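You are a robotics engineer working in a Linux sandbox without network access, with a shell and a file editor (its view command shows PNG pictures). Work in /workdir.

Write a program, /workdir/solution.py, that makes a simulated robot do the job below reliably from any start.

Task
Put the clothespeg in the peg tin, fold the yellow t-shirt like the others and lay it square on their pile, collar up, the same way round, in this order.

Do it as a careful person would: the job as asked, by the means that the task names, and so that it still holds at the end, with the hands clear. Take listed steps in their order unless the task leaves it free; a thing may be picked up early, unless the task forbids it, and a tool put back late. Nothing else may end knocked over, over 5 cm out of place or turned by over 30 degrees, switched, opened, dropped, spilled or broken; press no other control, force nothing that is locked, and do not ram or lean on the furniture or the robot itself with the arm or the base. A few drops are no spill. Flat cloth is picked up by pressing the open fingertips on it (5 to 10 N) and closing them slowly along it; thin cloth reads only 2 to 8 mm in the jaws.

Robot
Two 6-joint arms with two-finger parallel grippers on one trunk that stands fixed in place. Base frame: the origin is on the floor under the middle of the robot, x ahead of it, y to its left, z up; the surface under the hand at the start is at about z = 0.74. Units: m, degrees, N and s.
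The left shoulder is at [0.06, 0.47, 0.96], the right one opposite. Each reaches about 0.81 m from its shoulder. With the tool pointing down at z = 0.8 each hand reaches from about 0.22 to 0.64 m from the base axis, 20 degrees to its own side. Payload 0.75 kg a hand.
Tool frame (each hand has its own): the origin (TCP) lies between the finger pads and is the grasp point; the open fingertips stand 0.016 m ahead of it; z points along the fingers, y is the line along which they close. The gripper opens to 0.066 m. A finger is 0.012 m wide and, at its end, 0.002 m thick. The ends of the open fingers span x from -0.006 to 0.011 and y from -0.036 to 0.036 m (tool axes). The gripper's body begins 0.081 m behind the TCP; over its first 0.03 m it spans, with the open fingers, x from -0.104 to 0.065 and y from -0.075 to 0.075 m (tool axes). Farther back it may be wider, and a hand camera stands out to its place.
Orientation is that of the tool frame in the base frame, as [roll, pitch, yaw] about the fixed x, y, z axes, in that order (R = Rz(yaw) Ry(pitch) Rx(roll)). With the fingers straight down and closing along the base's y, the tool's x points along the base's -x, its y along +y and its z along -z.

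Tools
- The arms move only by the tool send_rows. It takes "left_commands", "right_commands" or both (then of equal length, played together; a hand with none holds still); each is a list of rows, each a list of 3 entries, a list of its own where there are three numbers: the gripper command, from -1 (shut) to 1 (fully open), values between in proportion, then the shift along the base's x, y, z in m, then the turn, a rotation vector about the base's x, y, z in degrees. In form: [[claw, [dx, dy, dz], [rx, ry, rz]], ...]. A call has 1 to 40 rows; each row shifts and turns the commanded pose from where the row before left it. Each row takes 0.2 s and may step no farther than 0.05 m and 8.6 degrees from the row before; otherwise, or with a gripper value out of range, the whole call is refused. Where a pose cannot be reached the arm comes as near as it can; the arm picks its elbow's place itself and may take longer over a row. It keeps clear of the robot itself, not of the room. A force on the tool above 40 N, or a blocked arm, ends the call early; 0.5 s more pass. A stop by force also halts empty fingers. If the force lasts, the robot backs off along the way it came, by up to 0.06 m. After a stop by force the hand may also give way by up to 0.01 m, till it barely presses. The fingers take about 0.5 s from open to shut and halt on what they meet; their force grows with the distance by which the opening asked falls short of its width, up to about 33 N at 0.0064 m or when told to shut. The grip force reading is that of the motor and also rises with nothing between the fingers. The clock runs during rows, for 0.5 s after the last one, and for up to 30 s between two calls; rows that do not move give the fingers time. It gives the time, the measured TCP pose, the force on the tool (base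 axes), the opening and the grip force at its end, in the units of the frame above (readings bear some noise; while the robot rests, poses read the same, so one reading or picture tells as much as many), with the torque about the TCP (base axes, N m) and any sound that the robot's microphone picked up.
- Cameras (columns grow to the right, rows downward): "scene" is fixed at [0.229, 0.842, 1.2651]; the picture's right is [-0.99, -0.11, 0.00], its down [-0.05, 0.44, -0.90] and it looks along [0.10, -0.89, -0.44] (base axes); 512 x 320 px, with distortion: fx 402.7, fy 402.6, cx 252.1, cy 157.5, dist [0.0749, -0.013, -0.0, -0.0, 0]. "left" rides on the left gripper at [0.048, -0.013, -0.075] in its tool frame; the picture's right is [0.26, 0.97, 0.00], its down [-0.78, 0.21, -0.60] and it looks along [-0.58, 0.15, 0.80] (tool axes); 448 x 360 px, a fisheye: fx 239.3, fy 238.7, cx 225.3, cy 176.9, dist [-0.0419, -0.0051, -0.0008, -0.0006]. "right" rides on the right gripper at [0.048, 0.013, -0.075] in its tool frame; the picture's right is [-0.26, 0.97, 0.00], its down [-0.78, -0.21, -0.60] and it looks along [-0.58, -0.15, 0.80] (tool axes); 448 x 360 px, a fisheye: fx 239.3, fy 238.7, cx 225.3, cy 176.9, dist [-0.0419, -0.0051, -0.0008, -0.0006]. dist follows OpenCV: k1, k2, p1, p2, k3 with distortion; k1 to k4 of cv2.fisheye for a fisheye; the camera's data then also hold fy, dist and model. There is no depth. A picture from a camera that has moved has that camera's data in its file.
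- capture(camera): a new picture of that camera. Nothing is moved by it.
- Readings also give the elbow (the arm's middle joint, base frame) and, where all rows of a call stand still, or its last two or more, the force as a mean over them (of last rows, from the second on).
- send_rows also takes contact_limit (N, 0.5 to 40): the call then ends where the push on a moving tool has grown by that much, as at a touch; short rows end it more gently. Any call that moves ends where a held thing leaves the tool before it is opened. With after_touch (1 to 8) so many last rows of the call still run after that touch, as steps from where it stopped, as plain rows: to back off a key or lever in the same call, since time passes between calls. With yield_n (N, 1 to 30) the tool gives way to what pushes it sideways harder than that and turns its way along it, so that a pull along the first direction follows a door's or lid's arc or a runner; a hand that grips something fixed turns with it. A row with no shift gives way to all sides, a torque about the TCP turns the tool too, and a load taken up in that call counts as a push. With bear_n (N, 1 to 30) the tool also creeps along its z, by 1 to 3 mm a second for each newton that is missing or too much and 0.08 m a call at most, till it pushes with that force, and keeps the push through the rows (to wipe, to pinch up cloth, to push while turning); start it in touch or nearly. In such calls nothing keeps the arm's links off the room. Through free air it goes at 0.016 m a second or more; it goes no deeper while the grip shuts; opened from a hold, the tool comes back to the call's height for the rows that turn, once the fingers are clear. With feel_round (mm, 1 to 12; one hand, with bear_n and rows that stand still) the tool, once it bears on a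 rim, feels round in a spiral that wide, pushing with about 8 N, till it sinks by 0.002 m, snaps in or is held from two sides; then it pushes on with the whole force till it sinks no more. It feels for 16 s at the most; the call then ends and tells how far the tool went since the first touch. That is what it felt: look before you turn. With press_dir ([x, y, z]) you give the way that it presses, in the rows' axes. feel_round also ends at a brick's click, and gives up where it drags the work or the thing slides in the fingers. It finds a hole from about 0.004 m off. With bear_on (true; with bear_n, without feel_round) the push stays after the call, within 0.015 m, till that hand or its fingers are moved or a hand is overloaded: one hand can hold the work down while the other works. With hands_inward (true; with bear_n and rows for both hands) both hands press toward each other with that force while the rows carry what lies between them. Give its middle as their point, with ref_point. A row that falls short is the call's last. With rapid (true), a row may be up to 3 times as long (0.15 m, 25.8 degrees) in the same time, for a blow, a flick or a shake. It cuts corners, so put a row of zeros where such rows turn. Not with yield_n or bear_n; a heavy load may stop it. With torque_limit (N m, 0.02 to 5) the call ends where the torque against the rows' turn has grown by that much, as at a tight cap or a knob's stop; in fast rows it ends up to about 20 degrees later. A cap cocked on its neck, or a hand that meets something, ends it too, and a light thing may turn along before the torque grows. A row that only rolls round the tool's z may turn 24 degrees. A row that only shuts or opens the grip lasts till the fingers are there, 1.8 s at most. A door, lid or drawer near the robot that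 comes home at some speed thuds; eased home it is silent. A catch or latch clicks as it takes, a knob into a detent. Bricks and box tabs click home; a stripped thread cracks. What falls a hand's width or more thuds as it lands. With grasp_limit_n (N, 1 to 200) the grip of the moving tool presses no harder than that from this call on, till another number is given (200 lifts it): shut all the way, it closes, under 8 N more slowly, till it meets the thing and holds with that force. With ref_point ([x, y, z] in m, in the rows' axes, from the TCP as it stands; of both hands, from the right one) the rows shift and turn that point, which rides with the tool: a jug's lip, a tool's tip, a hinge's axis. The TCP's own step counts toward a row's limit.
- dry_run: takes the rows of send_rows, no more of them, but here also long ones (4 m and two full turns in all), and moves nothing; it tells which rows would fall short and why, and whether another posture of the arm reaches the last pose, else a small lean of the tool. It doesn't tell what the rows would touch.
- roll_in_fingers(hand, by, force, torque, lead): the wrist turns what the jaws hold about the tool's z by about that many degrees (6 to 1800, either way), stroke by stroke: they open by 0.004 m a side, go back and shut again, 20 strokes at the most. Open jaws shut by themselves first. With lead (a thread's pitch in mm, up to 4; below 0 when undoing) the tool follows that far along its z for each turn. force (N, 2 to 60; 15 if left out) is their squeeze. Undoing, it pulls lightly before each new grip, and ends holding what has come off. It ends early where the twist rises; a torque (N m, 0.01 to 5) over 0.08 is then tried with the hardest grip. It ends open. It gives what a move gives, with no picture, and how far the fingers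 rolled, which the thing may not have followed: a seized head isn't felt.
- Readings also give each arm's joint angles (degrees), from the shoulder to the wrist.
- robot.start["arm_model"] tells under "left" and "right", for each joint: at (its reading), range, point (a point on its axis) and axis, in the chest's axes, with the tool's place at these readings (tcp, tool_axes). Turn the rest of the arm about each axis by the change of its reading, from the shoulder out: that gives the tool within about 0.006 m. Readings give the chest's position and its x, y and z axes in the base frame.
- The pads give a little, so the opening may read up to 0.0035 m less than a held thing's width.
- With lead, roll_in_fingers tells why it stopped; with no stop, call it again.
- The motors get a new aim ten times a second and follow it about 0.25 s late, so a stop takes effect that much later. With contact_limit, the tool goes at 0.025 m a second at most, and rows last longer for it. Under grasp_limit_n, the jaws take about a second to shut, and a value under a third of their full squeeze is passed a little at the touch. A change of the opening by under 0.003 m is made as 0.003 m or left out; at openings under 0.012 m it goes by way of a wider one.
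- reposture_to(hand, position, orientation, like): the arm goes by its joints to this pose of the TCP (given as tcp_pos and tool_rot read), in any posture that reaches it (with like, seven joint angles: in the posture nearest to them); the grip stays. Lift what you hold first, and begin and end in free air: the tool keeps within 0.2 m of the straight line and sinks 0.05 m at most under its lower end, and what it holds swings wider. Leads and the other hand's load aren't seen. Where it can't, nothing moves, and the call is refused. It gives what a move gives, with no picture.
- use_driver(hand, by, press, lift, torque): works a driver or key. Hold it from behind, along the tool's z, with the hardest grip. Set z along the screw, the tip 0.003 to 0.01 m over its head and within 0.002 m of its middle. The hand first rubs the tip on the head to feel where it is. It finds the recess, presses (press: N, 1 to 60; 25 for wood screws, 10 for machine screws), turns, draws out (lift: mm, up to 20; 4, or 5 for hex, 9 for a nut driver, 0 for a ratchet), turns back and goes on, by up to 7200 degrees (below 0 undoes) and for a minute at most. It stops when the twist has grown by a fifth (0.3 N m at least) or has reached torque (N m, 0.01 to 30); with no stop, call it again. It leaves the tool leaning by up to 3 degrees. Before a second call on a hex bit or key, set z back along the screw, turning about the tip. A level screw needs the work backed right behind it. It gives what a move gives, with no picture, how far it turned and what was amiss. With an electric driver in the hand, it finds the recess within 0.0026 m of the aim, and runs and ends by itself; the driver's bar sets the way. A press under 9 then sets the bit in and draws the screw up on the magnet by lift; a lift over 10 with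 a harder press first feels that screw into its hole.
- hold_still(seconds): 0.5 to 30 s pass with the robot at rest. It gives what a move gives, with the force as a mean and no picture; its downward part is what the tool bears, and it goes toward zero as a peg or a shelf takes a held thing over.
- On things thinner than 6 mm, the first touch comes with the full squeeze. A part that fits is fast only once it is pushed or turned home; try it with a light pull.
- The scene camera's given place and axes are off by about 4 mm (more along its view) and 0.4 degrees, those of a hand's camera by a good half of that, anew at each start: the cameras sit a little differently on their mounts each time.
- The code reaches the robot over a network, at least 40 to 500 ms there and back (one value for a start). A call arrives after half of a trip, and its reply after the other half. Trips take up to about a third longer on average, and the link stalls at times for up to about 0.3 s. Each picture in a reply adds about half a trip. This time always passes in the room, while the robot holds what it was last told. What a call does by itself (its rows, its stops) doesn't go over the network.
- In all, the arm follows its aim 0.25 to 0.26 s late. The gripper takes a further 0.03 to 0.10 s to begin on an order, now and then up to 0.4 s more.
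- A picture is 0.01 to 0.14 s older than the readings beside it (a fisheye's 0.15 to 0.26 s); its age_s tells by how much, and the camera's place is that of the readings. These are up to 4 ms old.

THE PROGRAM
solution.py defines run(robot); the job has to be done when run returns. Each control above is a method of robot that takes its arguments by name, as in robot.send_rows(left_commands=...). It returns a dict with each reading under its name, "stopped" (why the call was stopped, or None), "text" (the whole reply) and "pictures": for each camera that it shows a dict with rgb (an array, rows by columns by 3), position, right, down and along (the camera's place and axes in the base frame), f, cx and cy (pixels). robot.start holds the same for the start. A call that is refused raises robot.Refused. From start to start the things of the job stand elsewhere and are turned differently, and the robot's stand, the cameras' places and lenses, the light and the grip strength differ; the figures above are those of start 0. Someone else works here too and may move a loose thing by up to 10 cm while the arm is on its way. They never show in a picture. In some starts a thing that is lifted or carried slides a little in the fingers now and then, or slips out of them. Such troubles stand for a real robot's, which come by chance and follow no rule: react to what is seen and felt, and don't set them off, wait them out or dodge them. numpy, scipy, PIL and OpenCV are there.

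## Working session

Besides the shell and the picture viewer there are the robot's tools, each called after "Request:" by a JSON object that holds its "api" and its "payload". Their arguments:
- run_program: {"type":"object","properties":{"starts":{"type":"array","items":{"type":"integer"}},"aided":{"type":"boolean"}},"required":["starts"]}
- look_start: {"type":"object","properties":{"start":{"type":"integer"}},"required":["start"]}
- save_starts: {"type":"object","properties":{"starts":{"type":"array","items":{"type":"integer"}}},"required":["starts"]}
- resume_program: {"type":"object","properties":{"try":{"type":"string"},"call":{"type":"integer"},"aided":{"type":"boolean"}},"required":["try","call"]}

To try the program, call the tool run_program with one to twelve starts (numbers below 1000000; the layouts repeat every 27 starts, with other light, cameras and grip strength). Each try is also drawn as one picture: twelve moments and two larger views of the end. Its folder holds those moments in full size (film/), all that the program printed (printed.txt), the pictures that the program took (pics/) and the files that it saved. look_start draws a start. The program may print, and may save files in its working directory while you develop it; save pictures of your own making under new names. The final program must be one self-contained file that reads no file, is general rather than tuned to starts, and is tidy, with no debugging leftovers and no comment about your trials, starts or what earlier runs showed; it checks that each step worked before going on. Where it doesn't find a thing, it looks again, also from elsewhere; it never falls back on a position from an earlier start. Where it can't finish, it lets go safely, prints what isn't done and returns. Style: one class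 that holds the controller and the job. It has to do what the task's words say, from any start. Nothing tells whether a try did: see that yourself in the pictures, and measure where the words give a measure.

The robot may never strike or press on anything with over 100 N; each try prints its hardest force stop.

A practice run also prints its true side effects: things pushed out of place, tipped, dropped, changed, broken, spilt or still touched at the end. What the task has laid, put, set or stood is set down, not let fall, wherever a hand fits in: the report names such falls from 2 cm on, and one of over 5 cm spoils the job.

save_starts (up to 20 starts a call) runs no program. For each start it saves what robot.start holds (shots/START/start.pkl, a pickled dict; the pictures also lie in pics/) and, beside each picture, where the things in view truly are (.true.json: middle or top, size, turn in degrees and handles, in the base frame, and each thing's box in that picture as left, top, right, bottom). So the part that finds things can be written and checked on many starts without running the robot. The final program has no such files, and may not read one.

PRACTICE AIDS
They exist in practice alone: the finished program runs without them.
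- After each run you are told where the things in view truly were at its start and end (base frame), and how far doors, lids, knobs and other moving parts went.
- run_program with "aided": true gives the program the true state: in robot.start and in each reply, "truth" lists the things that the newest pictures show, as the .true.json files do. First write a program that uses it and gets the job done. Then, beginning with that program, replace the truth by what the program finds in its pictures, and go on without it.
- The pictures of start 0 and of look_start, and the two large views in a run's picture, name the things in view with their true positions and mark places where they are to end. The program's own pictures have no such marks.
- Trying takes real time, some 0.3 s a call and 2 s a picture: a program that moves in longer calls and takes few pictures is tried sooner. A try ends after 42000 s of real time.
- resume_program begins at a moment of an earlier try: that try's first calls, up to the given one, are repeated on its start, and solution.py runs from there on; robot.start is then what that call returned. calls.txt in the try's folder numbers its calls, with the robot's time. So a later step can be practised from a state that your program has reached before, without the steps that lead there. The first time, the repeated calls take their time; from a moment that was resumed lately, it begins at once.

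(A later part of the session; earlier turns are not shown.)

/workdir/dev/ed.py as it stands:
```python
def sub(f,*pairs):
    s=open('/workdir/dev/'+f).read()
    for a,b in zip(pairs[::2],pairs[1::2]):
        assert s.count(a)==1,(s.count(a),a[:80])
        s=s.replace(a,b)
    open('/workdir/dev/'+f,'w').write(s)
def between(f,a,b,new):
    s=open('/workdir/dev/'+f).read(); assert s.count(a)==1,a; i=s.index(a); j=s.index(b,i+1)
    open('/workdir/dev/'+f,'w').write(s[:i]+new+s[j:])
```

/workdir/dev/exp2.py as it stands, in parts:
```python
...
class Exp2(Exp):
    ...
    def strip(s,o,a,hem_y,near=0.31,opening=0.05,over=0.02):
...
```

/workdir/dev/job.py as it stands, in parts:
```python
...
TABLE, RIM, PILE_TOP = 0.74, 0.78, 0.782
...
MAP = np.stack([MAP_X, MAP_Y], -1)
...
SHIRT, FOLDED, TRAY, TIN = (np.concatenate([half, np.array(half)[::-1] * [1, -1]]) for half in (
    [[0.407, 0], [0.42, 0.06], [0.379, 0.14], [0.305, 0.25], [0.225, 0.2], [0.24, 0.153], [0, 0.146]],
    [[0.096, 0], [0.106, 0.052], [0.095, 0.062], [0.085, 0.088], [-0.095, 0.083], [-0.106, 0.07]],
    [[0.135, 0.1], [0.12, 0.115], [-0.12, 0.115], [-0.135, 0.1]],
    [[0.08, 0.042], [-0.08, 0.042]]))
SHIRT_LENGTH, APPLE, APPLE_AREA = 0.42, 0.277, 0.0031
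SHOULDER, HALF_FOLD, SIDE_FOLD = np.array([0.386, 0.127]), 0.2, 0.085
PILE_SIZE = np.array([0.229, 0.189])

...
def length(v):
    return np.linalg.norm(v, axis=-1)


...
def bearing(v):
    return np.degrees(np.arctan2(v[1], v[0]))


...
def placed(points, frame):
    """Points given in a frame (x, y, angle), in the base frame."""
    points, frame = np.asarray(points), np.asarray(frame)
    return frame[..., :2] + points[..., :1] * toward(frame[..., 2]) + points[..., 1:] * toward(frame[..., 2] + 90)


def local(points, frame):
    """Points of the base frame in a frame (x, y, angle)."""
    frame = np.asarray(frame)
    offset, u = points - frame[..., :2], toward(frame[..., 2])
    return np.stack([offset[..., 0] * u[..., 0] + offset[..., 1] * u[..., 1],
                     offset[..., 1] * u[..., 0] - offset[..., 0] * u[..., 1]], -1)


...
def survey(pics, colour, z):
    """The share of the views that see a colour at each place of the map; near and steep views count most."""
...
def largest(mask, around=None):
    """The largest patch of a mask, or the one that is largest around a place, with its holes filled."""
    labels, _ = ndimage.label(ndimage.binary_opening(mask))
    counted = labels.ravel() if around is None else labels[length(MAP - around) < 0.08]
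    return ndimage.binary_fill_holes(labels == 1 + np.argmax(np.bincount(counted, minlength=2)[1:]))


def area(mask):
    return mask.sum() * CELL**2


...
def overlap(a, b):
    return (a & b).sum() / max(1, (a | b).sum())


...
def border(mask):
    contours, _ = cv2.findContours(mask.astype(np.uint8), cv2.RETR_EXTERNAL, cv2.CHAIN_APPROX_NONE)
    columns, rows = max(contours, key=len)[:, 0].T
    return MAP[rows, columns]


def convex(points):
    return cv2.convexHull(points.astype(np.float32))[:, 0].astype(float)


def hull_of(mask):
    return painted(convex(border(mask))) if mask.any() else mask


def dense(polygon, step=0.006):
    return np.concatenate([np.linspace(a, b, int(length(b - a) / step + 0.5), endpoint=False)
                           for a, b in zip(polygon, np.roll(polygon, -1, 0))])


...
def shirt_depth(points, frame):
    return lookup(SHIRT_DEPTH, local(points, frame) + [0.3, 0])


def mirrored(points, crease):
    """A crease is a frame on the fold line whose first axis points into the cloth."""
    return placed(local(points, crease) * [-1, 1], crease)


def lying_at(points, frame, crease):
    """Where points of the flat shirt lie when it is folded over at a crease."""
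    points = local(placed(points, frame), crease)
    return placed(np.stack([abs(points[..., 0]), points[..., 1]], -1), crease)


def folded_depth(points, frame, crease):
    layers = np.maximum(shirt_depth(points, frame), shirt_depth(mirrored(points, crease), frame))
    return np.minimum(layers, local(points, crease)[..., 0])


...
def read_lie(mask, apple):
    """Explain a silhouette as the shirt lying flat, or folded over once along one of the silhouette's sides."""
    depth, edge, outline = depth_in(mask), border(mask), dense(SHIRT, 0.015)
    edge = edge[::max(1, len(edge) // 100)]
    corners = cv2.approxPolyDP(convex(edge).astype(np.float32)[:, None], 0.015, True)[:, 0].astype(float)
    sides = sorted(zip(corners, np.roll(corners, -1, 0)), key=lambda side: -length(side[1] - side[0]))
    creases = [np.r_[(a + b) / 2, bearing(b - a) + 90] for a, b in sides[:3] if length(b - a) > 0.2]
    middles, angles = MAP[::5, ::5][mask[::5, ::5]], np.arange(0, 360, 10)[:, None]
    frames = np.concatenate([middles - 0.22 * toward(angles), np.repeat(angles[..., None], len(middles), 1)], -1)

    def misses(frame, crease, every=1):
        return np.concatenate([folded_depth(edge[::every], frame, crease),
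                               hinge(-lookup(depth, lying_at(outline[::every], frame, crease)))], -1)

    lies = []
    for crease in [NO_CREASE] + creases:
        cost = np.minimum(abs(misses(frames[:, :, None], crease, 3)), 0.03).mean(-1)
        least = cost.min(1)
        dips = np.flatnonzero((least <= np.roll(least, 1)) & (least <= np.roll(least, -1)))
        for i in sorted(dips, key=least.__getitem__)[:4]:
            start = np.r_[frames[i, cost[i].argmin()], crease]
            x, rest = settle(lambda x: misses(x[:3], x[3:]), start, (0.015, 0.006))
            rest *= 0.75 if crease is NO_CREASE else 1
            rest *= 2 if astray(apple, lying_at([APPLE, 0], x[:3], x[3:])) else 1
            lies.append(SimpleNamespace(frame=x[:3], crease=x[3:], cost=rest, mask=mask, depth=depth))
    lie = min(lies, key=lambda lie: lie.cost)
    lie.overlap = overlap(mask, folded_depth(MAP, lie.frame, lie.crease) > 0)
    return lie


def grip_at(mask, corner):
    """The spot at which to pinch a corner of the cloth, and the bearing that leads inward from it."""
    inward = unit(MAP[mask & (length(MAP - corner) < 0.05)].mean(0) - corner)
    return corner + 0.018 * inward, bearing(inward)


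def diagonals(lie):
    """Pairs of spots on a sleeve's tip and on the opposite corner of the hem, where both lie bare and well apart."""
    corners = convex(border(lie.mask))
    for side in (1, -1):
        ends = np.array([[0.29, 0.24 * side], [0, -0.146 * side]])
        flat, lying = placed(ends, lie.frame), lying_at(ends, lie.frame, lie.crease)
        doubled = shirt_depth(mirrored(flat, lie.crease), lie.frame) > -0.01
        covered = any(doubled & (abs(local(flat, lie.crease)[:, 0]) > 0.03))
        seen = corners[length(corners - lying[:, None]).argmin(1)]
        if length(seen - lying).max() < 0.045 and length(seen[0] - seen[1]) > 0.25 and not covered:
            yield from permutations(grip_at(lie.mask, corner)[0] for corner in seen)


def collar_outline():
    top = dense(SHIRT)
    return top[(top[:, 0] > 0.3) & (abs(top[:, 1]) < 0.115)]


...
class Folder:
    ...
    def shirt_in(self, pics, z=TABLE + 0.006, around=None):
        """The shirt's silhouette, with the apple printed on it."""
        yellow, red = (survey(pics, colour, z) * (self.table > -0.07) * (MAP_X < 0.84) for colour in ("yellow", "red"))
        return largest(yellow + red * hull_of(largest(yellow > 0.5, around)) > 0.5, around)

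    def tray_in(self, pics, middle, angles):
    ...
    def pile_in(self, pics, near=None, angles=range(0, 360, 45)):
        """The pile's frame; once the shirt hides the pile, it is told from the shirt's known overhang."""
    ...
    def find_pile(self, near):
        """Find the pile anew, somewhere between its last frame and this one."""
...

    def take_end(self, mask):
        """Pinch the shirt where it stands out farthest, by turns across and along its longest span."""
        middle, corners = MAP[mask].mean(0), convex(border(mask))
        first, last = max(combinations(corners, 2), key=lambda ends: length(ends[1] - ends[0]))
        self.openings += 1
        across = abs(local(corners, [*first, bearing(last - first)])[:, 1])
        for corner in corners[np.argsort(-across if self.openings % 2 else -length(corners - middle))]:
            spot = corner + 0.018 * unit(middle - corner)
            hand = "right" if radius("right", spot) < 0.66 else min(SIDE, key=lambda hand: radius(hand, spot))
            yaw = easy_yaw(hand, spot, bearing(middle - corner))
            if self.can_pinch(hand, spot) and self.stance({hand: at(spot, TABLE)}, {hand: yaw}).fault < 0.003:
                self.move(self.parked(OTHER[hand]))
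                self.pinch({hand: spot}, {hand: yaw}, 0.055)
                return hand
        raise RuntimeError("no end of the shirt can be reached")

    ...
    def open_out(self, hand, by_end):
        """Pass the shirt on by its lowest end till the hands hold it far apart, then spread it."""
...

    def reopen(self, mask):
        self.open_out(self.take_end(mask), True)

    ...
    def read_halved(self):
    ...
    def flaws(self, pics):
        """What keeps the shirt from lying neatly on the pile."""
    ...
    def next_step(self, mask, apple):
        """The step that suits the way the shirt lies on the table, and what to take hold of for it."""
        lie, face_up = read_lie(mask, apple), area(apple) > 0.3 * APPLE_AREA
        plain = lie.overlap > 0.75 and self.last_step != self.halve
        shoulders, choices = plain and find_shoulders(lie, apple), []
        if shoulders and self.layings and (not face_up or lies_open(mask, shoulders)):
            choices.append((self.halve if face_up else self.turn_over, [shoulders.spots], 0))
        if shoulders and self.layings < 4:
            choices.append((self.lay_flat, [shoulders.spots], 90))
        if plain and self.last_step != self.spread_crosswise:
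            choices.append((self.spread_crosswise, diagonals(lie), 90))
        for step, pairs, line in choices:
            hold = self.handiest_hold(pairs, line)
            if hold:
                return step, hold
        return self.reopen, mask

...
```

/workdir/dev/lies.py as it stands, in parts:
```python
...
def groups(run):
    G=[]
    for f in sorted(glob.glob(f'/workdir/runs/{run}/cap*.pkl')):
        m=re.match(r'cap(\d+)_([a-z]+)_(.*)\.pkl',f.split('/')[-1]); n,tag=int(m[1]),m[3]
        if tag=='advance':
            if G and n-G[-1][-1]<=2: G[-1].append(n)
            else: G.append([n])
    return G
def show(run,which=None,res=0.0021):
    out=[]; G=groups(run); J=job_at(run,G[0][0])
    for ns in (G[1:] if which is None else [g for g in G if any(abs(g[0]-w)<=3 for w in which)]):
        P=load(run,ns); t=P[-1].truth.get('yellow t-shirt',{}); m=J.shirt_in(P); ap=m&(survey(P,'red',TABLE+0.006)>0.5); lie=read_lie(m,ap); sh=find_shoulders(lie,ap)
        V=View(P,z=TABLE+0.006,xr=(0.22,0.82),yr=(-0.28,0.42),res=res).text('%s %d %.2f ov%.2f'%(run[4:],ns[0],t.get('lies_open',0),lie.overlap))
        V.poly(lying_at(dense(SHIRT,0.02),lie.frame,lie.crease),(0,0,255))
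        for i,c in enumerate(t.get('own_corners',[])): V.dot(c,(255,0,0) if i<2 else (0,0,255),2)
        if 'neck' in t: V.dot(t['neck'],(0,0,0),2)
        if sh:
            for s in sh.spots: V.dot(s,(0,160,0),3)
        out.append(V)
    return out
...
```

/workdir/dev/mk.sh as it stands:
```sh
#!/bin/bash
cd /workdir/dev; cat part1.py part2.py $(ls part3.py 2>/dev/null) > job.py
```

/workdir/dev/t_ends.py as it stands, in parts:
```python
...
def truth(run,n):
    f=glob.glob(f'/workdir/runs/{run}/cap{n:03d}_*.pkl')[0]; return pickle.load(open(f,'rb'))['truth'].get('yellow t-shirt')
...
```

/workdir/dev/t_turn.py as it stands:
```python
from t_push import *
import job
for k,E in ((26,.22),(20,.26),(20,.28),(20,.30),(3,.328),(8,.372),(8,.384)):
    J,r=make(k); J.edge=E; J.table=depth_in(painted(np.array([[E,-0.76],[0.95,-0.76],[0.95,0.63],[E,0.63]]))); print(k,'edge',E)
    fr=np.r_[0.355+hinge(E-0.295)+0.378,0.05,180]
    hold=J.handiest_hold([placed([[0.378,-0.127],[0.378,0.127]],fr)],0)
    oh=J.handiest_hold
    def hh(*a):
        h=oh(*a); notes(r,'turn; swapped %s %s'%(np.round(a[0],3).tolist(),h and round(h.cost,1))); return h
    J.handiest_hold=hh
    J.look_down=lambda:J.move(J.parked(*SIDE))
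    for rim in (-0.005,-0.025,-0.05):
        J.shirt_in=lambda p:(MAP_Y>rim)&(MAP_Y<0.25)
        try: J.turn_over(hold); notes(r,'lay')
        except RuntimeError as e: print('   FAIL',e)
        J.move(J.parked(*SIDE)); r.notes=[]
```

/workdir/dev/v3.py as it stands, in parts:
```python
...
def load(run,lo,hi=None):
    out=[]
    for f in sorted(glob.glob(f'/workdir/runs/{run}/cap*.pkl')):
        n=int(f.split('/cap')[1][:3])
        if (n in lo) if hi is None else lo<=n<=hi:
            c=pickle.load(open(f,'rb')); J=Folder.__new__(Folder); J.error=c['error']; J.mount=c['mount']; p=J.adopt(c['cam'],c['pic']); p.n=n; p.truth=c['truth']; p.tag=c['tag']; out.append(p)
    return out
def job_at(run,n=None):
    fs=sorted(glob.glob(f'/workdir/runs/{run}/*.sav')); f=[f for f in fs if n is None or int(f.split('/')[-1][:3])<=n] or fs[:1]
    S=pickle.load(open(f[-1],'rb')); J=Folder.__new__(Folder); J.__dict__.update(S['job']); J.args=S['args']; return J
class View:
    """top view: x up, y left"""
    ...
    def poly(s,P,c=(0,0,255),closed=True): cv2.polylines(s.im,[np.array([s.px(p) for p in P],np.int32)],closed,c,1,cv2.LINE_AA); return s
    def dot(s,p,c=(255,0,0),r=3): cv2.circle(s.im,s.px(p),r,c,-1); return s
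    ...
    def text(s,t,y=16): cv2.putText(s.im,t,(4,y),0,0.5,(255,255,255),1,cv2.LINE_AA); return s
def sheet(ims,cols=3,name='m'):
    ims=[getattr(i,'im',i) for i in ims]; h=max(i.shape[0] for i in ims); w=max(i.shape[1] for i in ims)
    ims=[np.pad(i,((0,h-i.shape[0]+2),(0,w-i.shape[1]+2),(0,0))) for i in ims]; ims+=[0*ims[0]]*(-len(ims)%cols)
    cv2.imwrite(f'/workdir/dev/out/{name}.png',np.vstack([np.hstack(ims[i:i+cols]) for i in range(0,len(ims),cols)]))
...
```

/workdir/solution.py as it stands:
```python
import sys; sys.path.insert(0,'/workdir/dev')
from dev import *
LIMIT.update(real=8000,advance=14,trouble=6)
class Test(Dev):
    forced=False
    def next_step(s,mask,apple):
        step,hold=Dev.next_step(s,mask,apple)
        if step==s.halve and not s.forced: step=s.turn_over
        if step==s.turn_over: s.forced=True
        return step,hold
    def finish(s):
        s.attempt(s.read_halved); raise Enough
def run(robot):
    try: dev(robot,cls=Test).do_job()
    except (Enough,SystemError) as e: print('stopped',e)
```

```bash
cd /workdir/dev; cp part3.py part3_v5.py; cp part2.py part2_v5.py; python3 - <<'EOF'
from lies import *
run='032_start272'; J=job_at(run,179); P=load(run,177,185); m=J.shirt_in(P); ap=m&(survey(P,'red',TABLE+0.006)>0.5)
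lab,n=ndimage.label(ap); print('before: red patches',[(MAP[lab==i].mean(0).round(2).tolist(),round(area(lab==i)/APPLE_AREA,2)) for i in range(1,n+1)])
from ed import *
between('part2.py','def diagonals','def collar_outline','''def bare_corners(lie, corners):
    """Where those of these corners of the flat shirt are that lie bare and stand out of its silhouette."""
    flat, lying, hull = placed(corners, lie.frame), lying_at(corners, lie.frame, lie.crease), convex(border(lie.mask))
    doubled = shirt_depth(mirrored(flat, lie.crease), lie.frame) > -0.01
    covered = doubled & (abs(local(flat, lie.crease)[:, 0]) > 0.03)
    seen = hull[length(hull - lying[:, None]).argmin(1)]
    return seen[~covered & (length(seen - lying) < 0.045)]


def diagonals(lie):
    """Pairs of spots on a sleeve's tip and on the opposite corner of the hem, with mostly single cloth between."""
    for sleeve, hem in zip(SLEEVES, HEM[::-1]):
        spots = [grip_at(lie.mask, corner)[0] for corner in bare_corners(lie, [sleeve, hem])]
        if len(spots) == 2 and length(spots[0] - spots[1]) > 0.22:
            line = np.linspace(*spots)
            doubled = np.minimum(shirt_depth(line, lie.frame), shirt_depth(mirrored(line, lie.crease), lie.frame)) > 0
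            if doubled.mean() < 0.52:
                yield from permutations(spots)


''')
sub('part1.py','PILE_SIZE = np.array([0.229, 0.189])','SLEEVES, HEM = [[0.29, 0.24], [0.29, -0.24]], [[0, 0.146], [0, -0.146]]\nPILE_SIZE = np.array([0.229, 0.189])')
sub('part2.py','''    lie.overlap = overlap(mask, folded_depth(MAP, lie.frame, lie.crease) > 0)
''','''    lie.plain = overlap(mask, folded_depth(MAP, lie.frame, lie.crease) > 0) > 0.75
''')
between('part3.py','    def take_end','        for corner in corners[','''    def take_end(self, lie):
        """Pinch the shirt by a bare sleeve, else where it stands out, by turns across and along its longest span."""
        middle, corners = MAP[lie.mask].mean(0), convex(border(lie.mask))
        first, last = max(combinations(corners, 2), key=lambda ends: length(ends[1] - ends[0]))
        self.openings += 1
        across = abs(local(corners, [*first, bearing(last - first)])[:, 1])
        sleeves = bare_corners(lie, SLEEVES) if lie.plain and self.openings % 4 else []
''')
sub('part3.py','        for corner in corners[np.argsort(-across if self.openings % 2 else -length(corners - middle))]:',
'        for corner in [*sleeves, *corners[np.argsort(-across if self.openings % 2 else -length(corners - middle))]]:',
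'''    def reopen(self, mask):
        self.open_out(self.take_end(mask), True)''','''    def reopen(self, lie):
        self.open_out(self.take_end(lie), True)''',
'plain = lie.overlap > 0.75 and self.last_step','plain = lie.plain and self.last_step','return self.reopen, mask','return self.reopen, lie',
'''        """The shirt's silhouette, with the apple printed on it."""''','''        """The shirt's silhouette, with the apple printed on it; red that reaches well beyond the cloth is the tin."""''',
'''        return largest(yellow + red * hull_of(largest(yellow > 0.5, around)) > 0.5, around)
''','''        hull = hull_of(largest(yellow > 0.5, around))
        tin = ndimage.binary_propagation((red > 0.5) & ~ndimage.binary_dilation(hull, iterations=10), mask=red > 0.5)
        return largest(yellow + red * (hull & ~tin) > 0.5, around)
''')
EOF
./mk.sh; awk 'length>120' job.py; sed -i "s/,lie.overlap))/,lie.plain))/" lies.py; cat > t_next.py <<'EOF'
from lies import *
class Got(Exception): pass
ims=[]
for run in sys.argv[2:]:
    log=open(f'/workdir/runs/{run}/log.txt').read().split('\n')
    G=groups(run); out=[]
    for ns in G[1:]:
        nxt=[l for l in log if l.startswith('#') and l.split()[0][1:].isdigit() and ns[-1]<int(l.split()[0][1:])<ns[-1]+6]
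        was=nxt[0].split()[1] if nxt else ''
        J=job_at(run,ns[0]); J.last_step=None; J.openings=0
        P=load(run,ns); m=J.shirt_in(P); ap=m&(survey(P,'red',TABLE+0.006)>0.5)
        step,hold=J.next_step(m,ap)
        out.append('%d %s<-%s'%(ns[0],step.__name__,was.split('.')[0]))
        if step==J.reopen and hold.plain:
            V=View(P,z=TABLE+0.006,xr=(0.25,0.8),yr=(-0.28,0.4),res=0.0026).text('%s %d'%(run[9:],ns[0])); V.poly(lying_at(dense(SHIRT,0.02),hold.frame,hold.crease))
            J.move=lambda *a:None
            def pinch(spots,*a): V.dot(list(spots.values())[0],(255,0,255),5)
            J.pinch=pinch; J.take_end(hold)
            for i,c in enumerate(P[-1].truth['yellow t-shirt']['own_corners']): V.dot(c,(255,0,0) if i<2 else (0,0,255),2)
            ims.append(V)
    print(run,*out,sep=' | ',flush=True)
sheet(ims,6,sys.argv[1])
EOF
(python3 t_next.py a 032_start272 032_start273 032_start278 032_start279 032_start281 032_start290 032_start305 > out/n1.txt 2>&1 &); python3 t_next.py b 032_start292 032_start294 032_start295 032_start300 032_start308 031_start252 031_start265 > out/n2.txt 2>&1; sleep 10; cat out/n1.txt out/n2.txt; python3 -c "
import cv2,numpy as np
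cv2.imwrite('out/m.png',np.vstack([cv2.imread('out/a.png'),cv2.imread('out/b.png')]))"
```

```text
before: red patches [([0.44, 0.04], np.float64(1.17)), ([0.63, -0.14], np.float64(0.52))]
032_start272 | 108 lay_flat<-lay_flat | 123 reopen<-reopen | 149 spread_crosswise<-spread_crosswise | 165 lay_flat<-lay_flat | 179 halve<-reopen | 205 spread_crosswise<-spread_crosswise | 223 lay_flat<-lay_flat | 237 reopen<-reopen | 263 lay_flat<-lay_flat | 278 lay_flat<-lay_flat | 292 halve<-turn_over
032_start273 | 108 reopen<-reopen | 135 lay_flat<-lay_flat | 149 turn_over<-turn_over | 179 reopen<-reopen | 205 lay_flat<-lay_flat | 219 halve<-halve
032_start278 | 108 lay_flat<-lay_flat | 122 halve<-turn_over | 152 reopen<-reopen | 180 lay_flat<-lay_flat | 194 turn_over<-turn_over | 224 reopen<-reopen | 251 reopen<-spread_crosswise | 269 reopen<-reopen
032_start279 | 91 reopen<-reopen | 117 reopen<-spread_crosswise | 135 reopen<-reopen | 161 lay_flat<-lay_flat | 175 turn_over<-turn_over | 205 halve<-halve
032_start281 | 109 reopen<-reopen | 144 reopen<-reopen | 170 reopen<-spread_crosswise | 188 reopen<-reopen | 216 lay_flat<-lay_flat | 230 halve<-turn_over | 260 spread_crosswise<-spread_crosswise | 278 lay_flat<-lay_flat
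032_start290 | 109 reopen<-reopen | 136 reopen<-spread_crosswise | 154 reopen<-reopen | 182 lay_flat<-lay_flat | 196 turn_over<-turn_over | 226 halve<-halve
032_start305 | 108 reopen<-reopen | 134 lay_flat<-lay_flat | 148 halve<-turn_over | 178 reopen<-reopen | 204 spread_crosswise<-spread_crosswise | 221 lay_flat<-lay_flat | 235 turn_over<-turn_over | 265 reopen<-reopen
032_start292 | 108 lay_flat<-lay_flat | 122 halve<-turn_over | 152 reopen<-reopen | 178 lay_flat<-lay_flat | 192 turn_over<-turn_over | 222 lay_flat<-lay_flat | 236 halve<-halve
032_start294 | 90 reopen<-reopen | 114 reopen<-spread_crosswise | 131 reopen<-reopen | 158 reopen<-reopen | 185 reopen<-spread_crosswise | 203 reopen<-reopen | 228 spread_crosswise<-spread_crosswise | 246 lay_flat<-lay_flat | 260 halve<-turn_over
032_start295 | 152 reopen<-reopen | 177 reopen<-spread_crosswise | 195 reopen<-reopen | 222 reopen<-reopen | 250 reopen<-spread_crosswise | 268 reopen<-reopen | 295 reopen<-spread_crosswise | 313 reopen<-reopen
032_start300 | 108 lay_flat<-lay_flat | 122 halve<-turn_over | 152 spread_crosswise<-spread_crosswise | 170 lay_flat<-lay_flat | 184 turn_over<-turn_over | 214 halve<-halve
032_start308 | 109 reopen<-spread_crosswise | 127 reopen<-reopen | 172 reopen<-spread_crosswise | 188 reopen<-reopen | 213 reopen<-spread_crosswise | 230 reopen<-reopen | 258 spread_crosswise<-spread_crosswise
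031_start252 | 91 reopen<-reopen | 116 reopen<-spread_crosswise | 134 reopen<-reopen | 161 reopen<-reopen | 185 spread_crosswise<-spread_crosswise | 200 reopen<-reopen | 227 lay_flat<-lay_flat | 241 turn_over<-turn_over | 257 reopen<-reopen
031_start265 | 108 lay_flat<-lay_flat | 122 halve<-turn_over | 138 lay_flat<-lay_flat | 152 turn_over<-turn_over | 168 reopen<-reopen | 204 reopen<-reopen | 232 reopen<-reopen | 258 reopen<-spread_crosswise | 276 reopen<-reopen
```

View /workdir/dev/out/m.png

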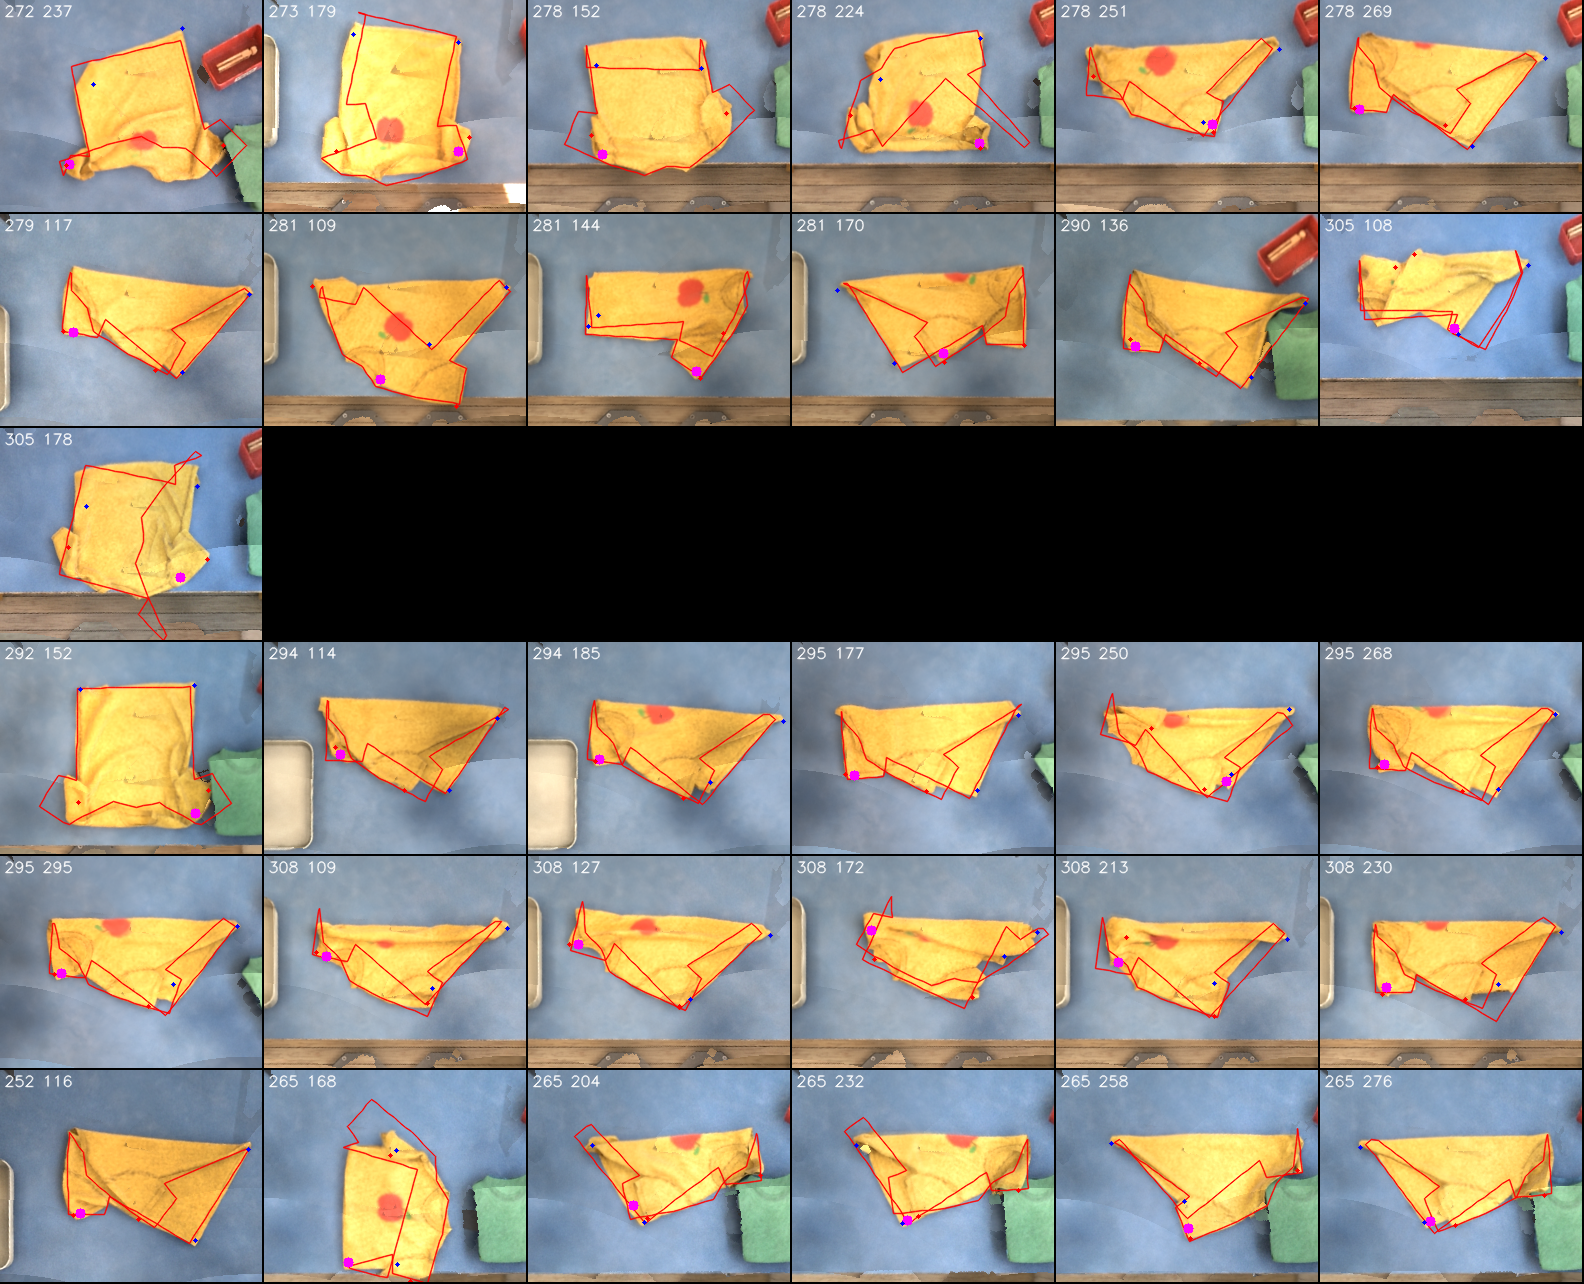

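```bash
cd /workdir/dev; python3 - <<'EOF'
from v3 import *
import re
ims=[]
for run in '032_start273 032_start279 032_start290 032_start292 032_start300 031_start253 031_start263 031_start269'.split():
    ns=[int(f.split('/cap')[1][:3]) for f in sorted(glob.glob(f'/workdir/runs/{run}/cap*read_halved.pkl'))][:5]
    P=load(run,ns); V=View(P,z=TABLE+0.01,xr=(0.2,0.72),yr=(-0.1,0.32),res=0.0013)
    l=[x for x in open(f'/workdir/runs/{run}/log.txt') if 'read_halved' in x and x.strip()[0] in '=!']
    print(run,l[-1].strip()[:100]); V.text(run)
    for i,c in enumerate(P[-1].truth['yellow t-shirt']['own_corners']): V.dot(c,(255,0,0) if i<2 else (0,0,255),2)
    ims.append(V)
sheet(ims,4)
EOF
```

```text
032_start273 = read_halved <frame=[0.464, -0.193, 88.365] fold=0.199 mask=arr(220, 400)> (cpu 0.7)
032_start279 = read_halved <frame=[0.442, -0.202, 89.394] fold=0.213 mask=arr(220, 400)> (cpu 0.7)
032_start290 = read_halved <frame=[0.432, -0.187, 87.656] fold=0.193 mask=arr(220, 400)> (cpu 0.7)
032_start292 = read_halved <frame=[0.433, -0.194, 87.575] fold=0.201 mask=arr(220, 400)> (cpu 0.7)
032_start300 = read_halved <frame=[0.47, -0.189, 88.106] fold=0.186 mask=arr(220, 400)> (cpu 0.7)
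031_start253 = read_halved <frame=[0.441, -0.183, 87.875] fold=0.192 mask=arr(220, 400)> (cpu 0.6)
031_start263 = read_halved <frame=[0.443, -0.196, 89.64] fold=0.204 mask=arr(220, 400)> (cpu 0.7)
031_start269 = read_halved <frame=[0.442, -0.187, 88.243] fold=0.190 mask=arr(220, 400)> (cpu 0.8)
```

View /workdir/dev/out/m.png

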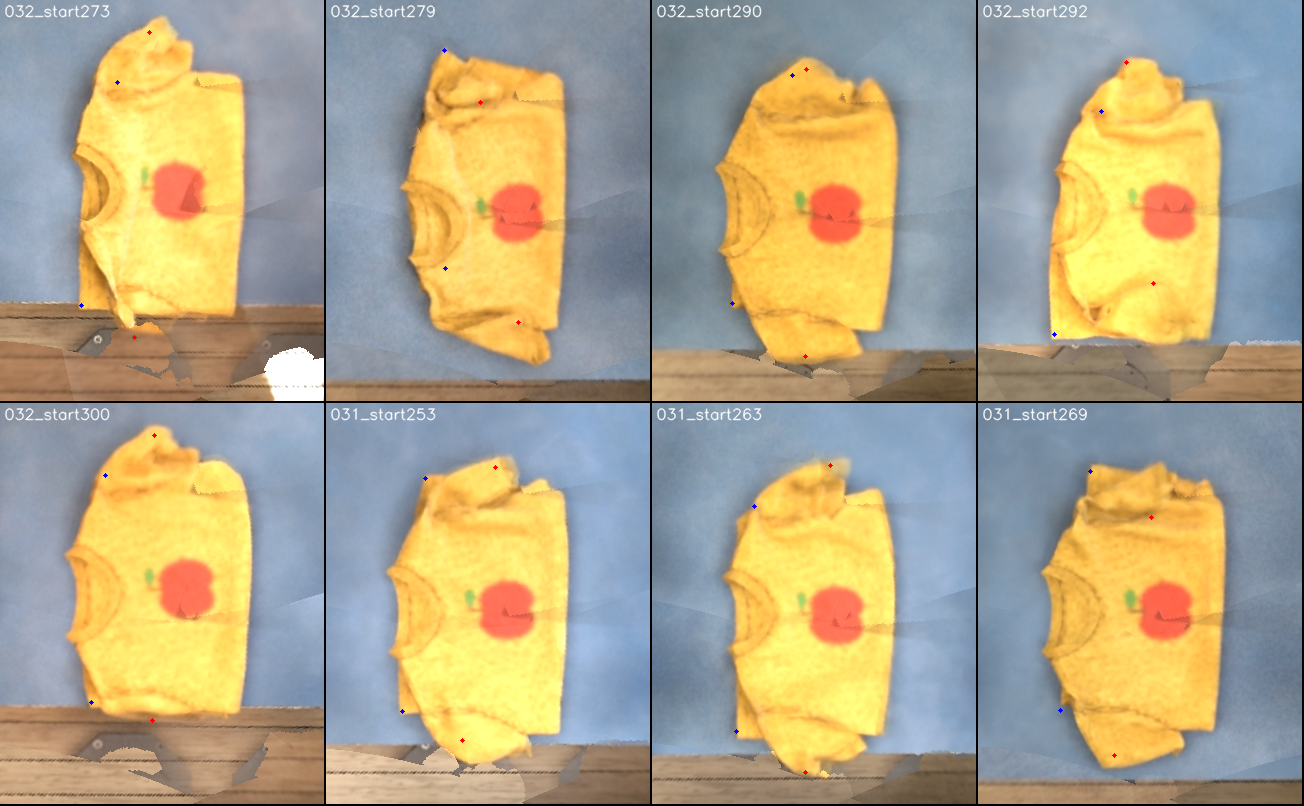

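```bash
cd /workdir/dev; python3 - <<'EOF'
from v3 import *
for k in (216,217,220,222,229,230,231,235,236,237,238,239):
    run='030_start%d'%k; fs=sorted(glob.glob(f'/workdir/runs/{run}/cap*.pkl')); num=lambda f:int(f.split('/cap')[1].split('_')[0])
    ns=[num(f) for f in fs if f.endswith('finish.find_pile.pkl')][-2:]
    J=job_at(run); P=load(run,ns); J.overhang=np.zeros(2) if J.overhang is None else J.overhang
    fr=J.pile_in(P,J.homes['pile'][:2],J.homes['pile'][2]+np.linspace(-20,20,5)); J.things['pile'].frame=fr
    print(k,fr.round(3),J.flaws(P))
EOF
python3 t_turn.py | grep -c FAIL; python3 -m pyflakes job.py 2>&1 | head; python3 - <<'EOF'
import ast,re
s=open('/workdir/dev/job.py').read(); t=ast.parse(s)
names=[n.name for n in ast.walk(t) if isinstance(n,ast.FunctionDef)]+[x.id for n in t.body if isinstance(n,ast.Assign) for y in n.targets for x in ast.walk(y) if isinstance(x,ast.Name)]
print('unused:',[n for n in names if len(re.findall(r'\b%s\b'%n,s))<2])
print([l for l in s.split('\n') if '#' in l and '-----' not in l]); print(len(s.split('\n')))
EOF
sed -n '/def next_step/,/def lay_aside/p' job.py; head -8 job.py
```

```text
216 [ 0.418 -0.32  -4.831] []
217 [  0.441  -0.415 339.281] []
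220 [  0.403  -0.424 360.272] []
222 [ 4.08000e-01 -2.54000e-01  3.70213e+02] []
229 [ 0.38  -0.394  2.719] []
230 [ 0.422 -0.441  6.11 ] []
231 [ 0.428 -0.327 10.18 ] []
235 [ 0.453 -0.339 19.994] []
236 [ 0.428 -0.229 10.481] []
237 [  0.417  -0.4   348.119] []
238 [ 0.405 -0.249  0.889] []
239 [  0.421  -0.432 -12.065] []
0
python3.13: No module named pyflakes
unused: ['run', '__init__']
["# One half of each outline, as (along, across). A shirt's collar points along; the flat shirt's origin is on its hem.", '        # Joint friction holds a hand up as it sinks or moves outward, and down as it moves inward.']
1492
    def next_step(self, mask, apple):
        """The step that suits the way the shirt lies on the table, and what to take hold of for it."""
        lie, face_up = read_lie(mask, apple), area(apple) > 0.3 * APPLE_AREA
        plain = lie.plain and self.last_step != self.halve
        shoulders, choices = plain and find_shoulders(lie, apple), []
        if shoulders and self.layings and (not face_up or lies_open(mask, shoulders)):
            choices.append((self.halve if face_up else self.turn_over, [shoulders.spots], 0))
        if shoulders and self.layings < 4:
            choices.append((self.lay_flat, [shoulders.spots], 90))
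        if plain and self.last_step != self.spread_crosswise:
            choices.append((self.spread_crosswise, diagonals(lie), 90))
        for step, pairs, line in choices:
            hold = self.handiest_hold(pairs, line)
            if hold:
                return step, hold
        return self.reopen, lie

    def lay_aside(self, hand):
"""Puts the clothespeg in its tin, then folds the yellow t-shirt onto the pile of the others.

The shirt is opened out and laid face up, folded in half, and draped on the pile so that both of its sides turn
under. That takes both hands, so the tray and the pile are shifted for the while and put back at the end.
"""
from itertools import combinations, permutations, product
from types import SimpleNamespace
```

```bash
cd /workdir/dev; ./mk.sh; cp job.py ../solution.py; cp job.py out/job_033.py; cd /tmp/t && python3 -c "
import importlib.util as u
s=u.spec_from_file_location('s','/workdir/solution.py'); m=u.module_from_spec(s); s.loader.exec_module(m); print(m.run)"; grep -nE "open\(|pickle|truth|import " /workdir/solution.py
```

```text
<function run at 0x7fcb82f27b00>
6:from itertools import combinations, permutations, product
7:from types import SimpleNamespace
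9:import cv2
10:import numpy as np
11:from scipy import ndimage
12:from scipy.optimize import least_squares
13:from scipy.spatial.transform import Rotation
537:def lies_open(mask, shoulders):
1223:    def reopen(self, lie):
1419:        if shoulders and self.layings and (not face_up or lies_open(mask, shoulders)):
```

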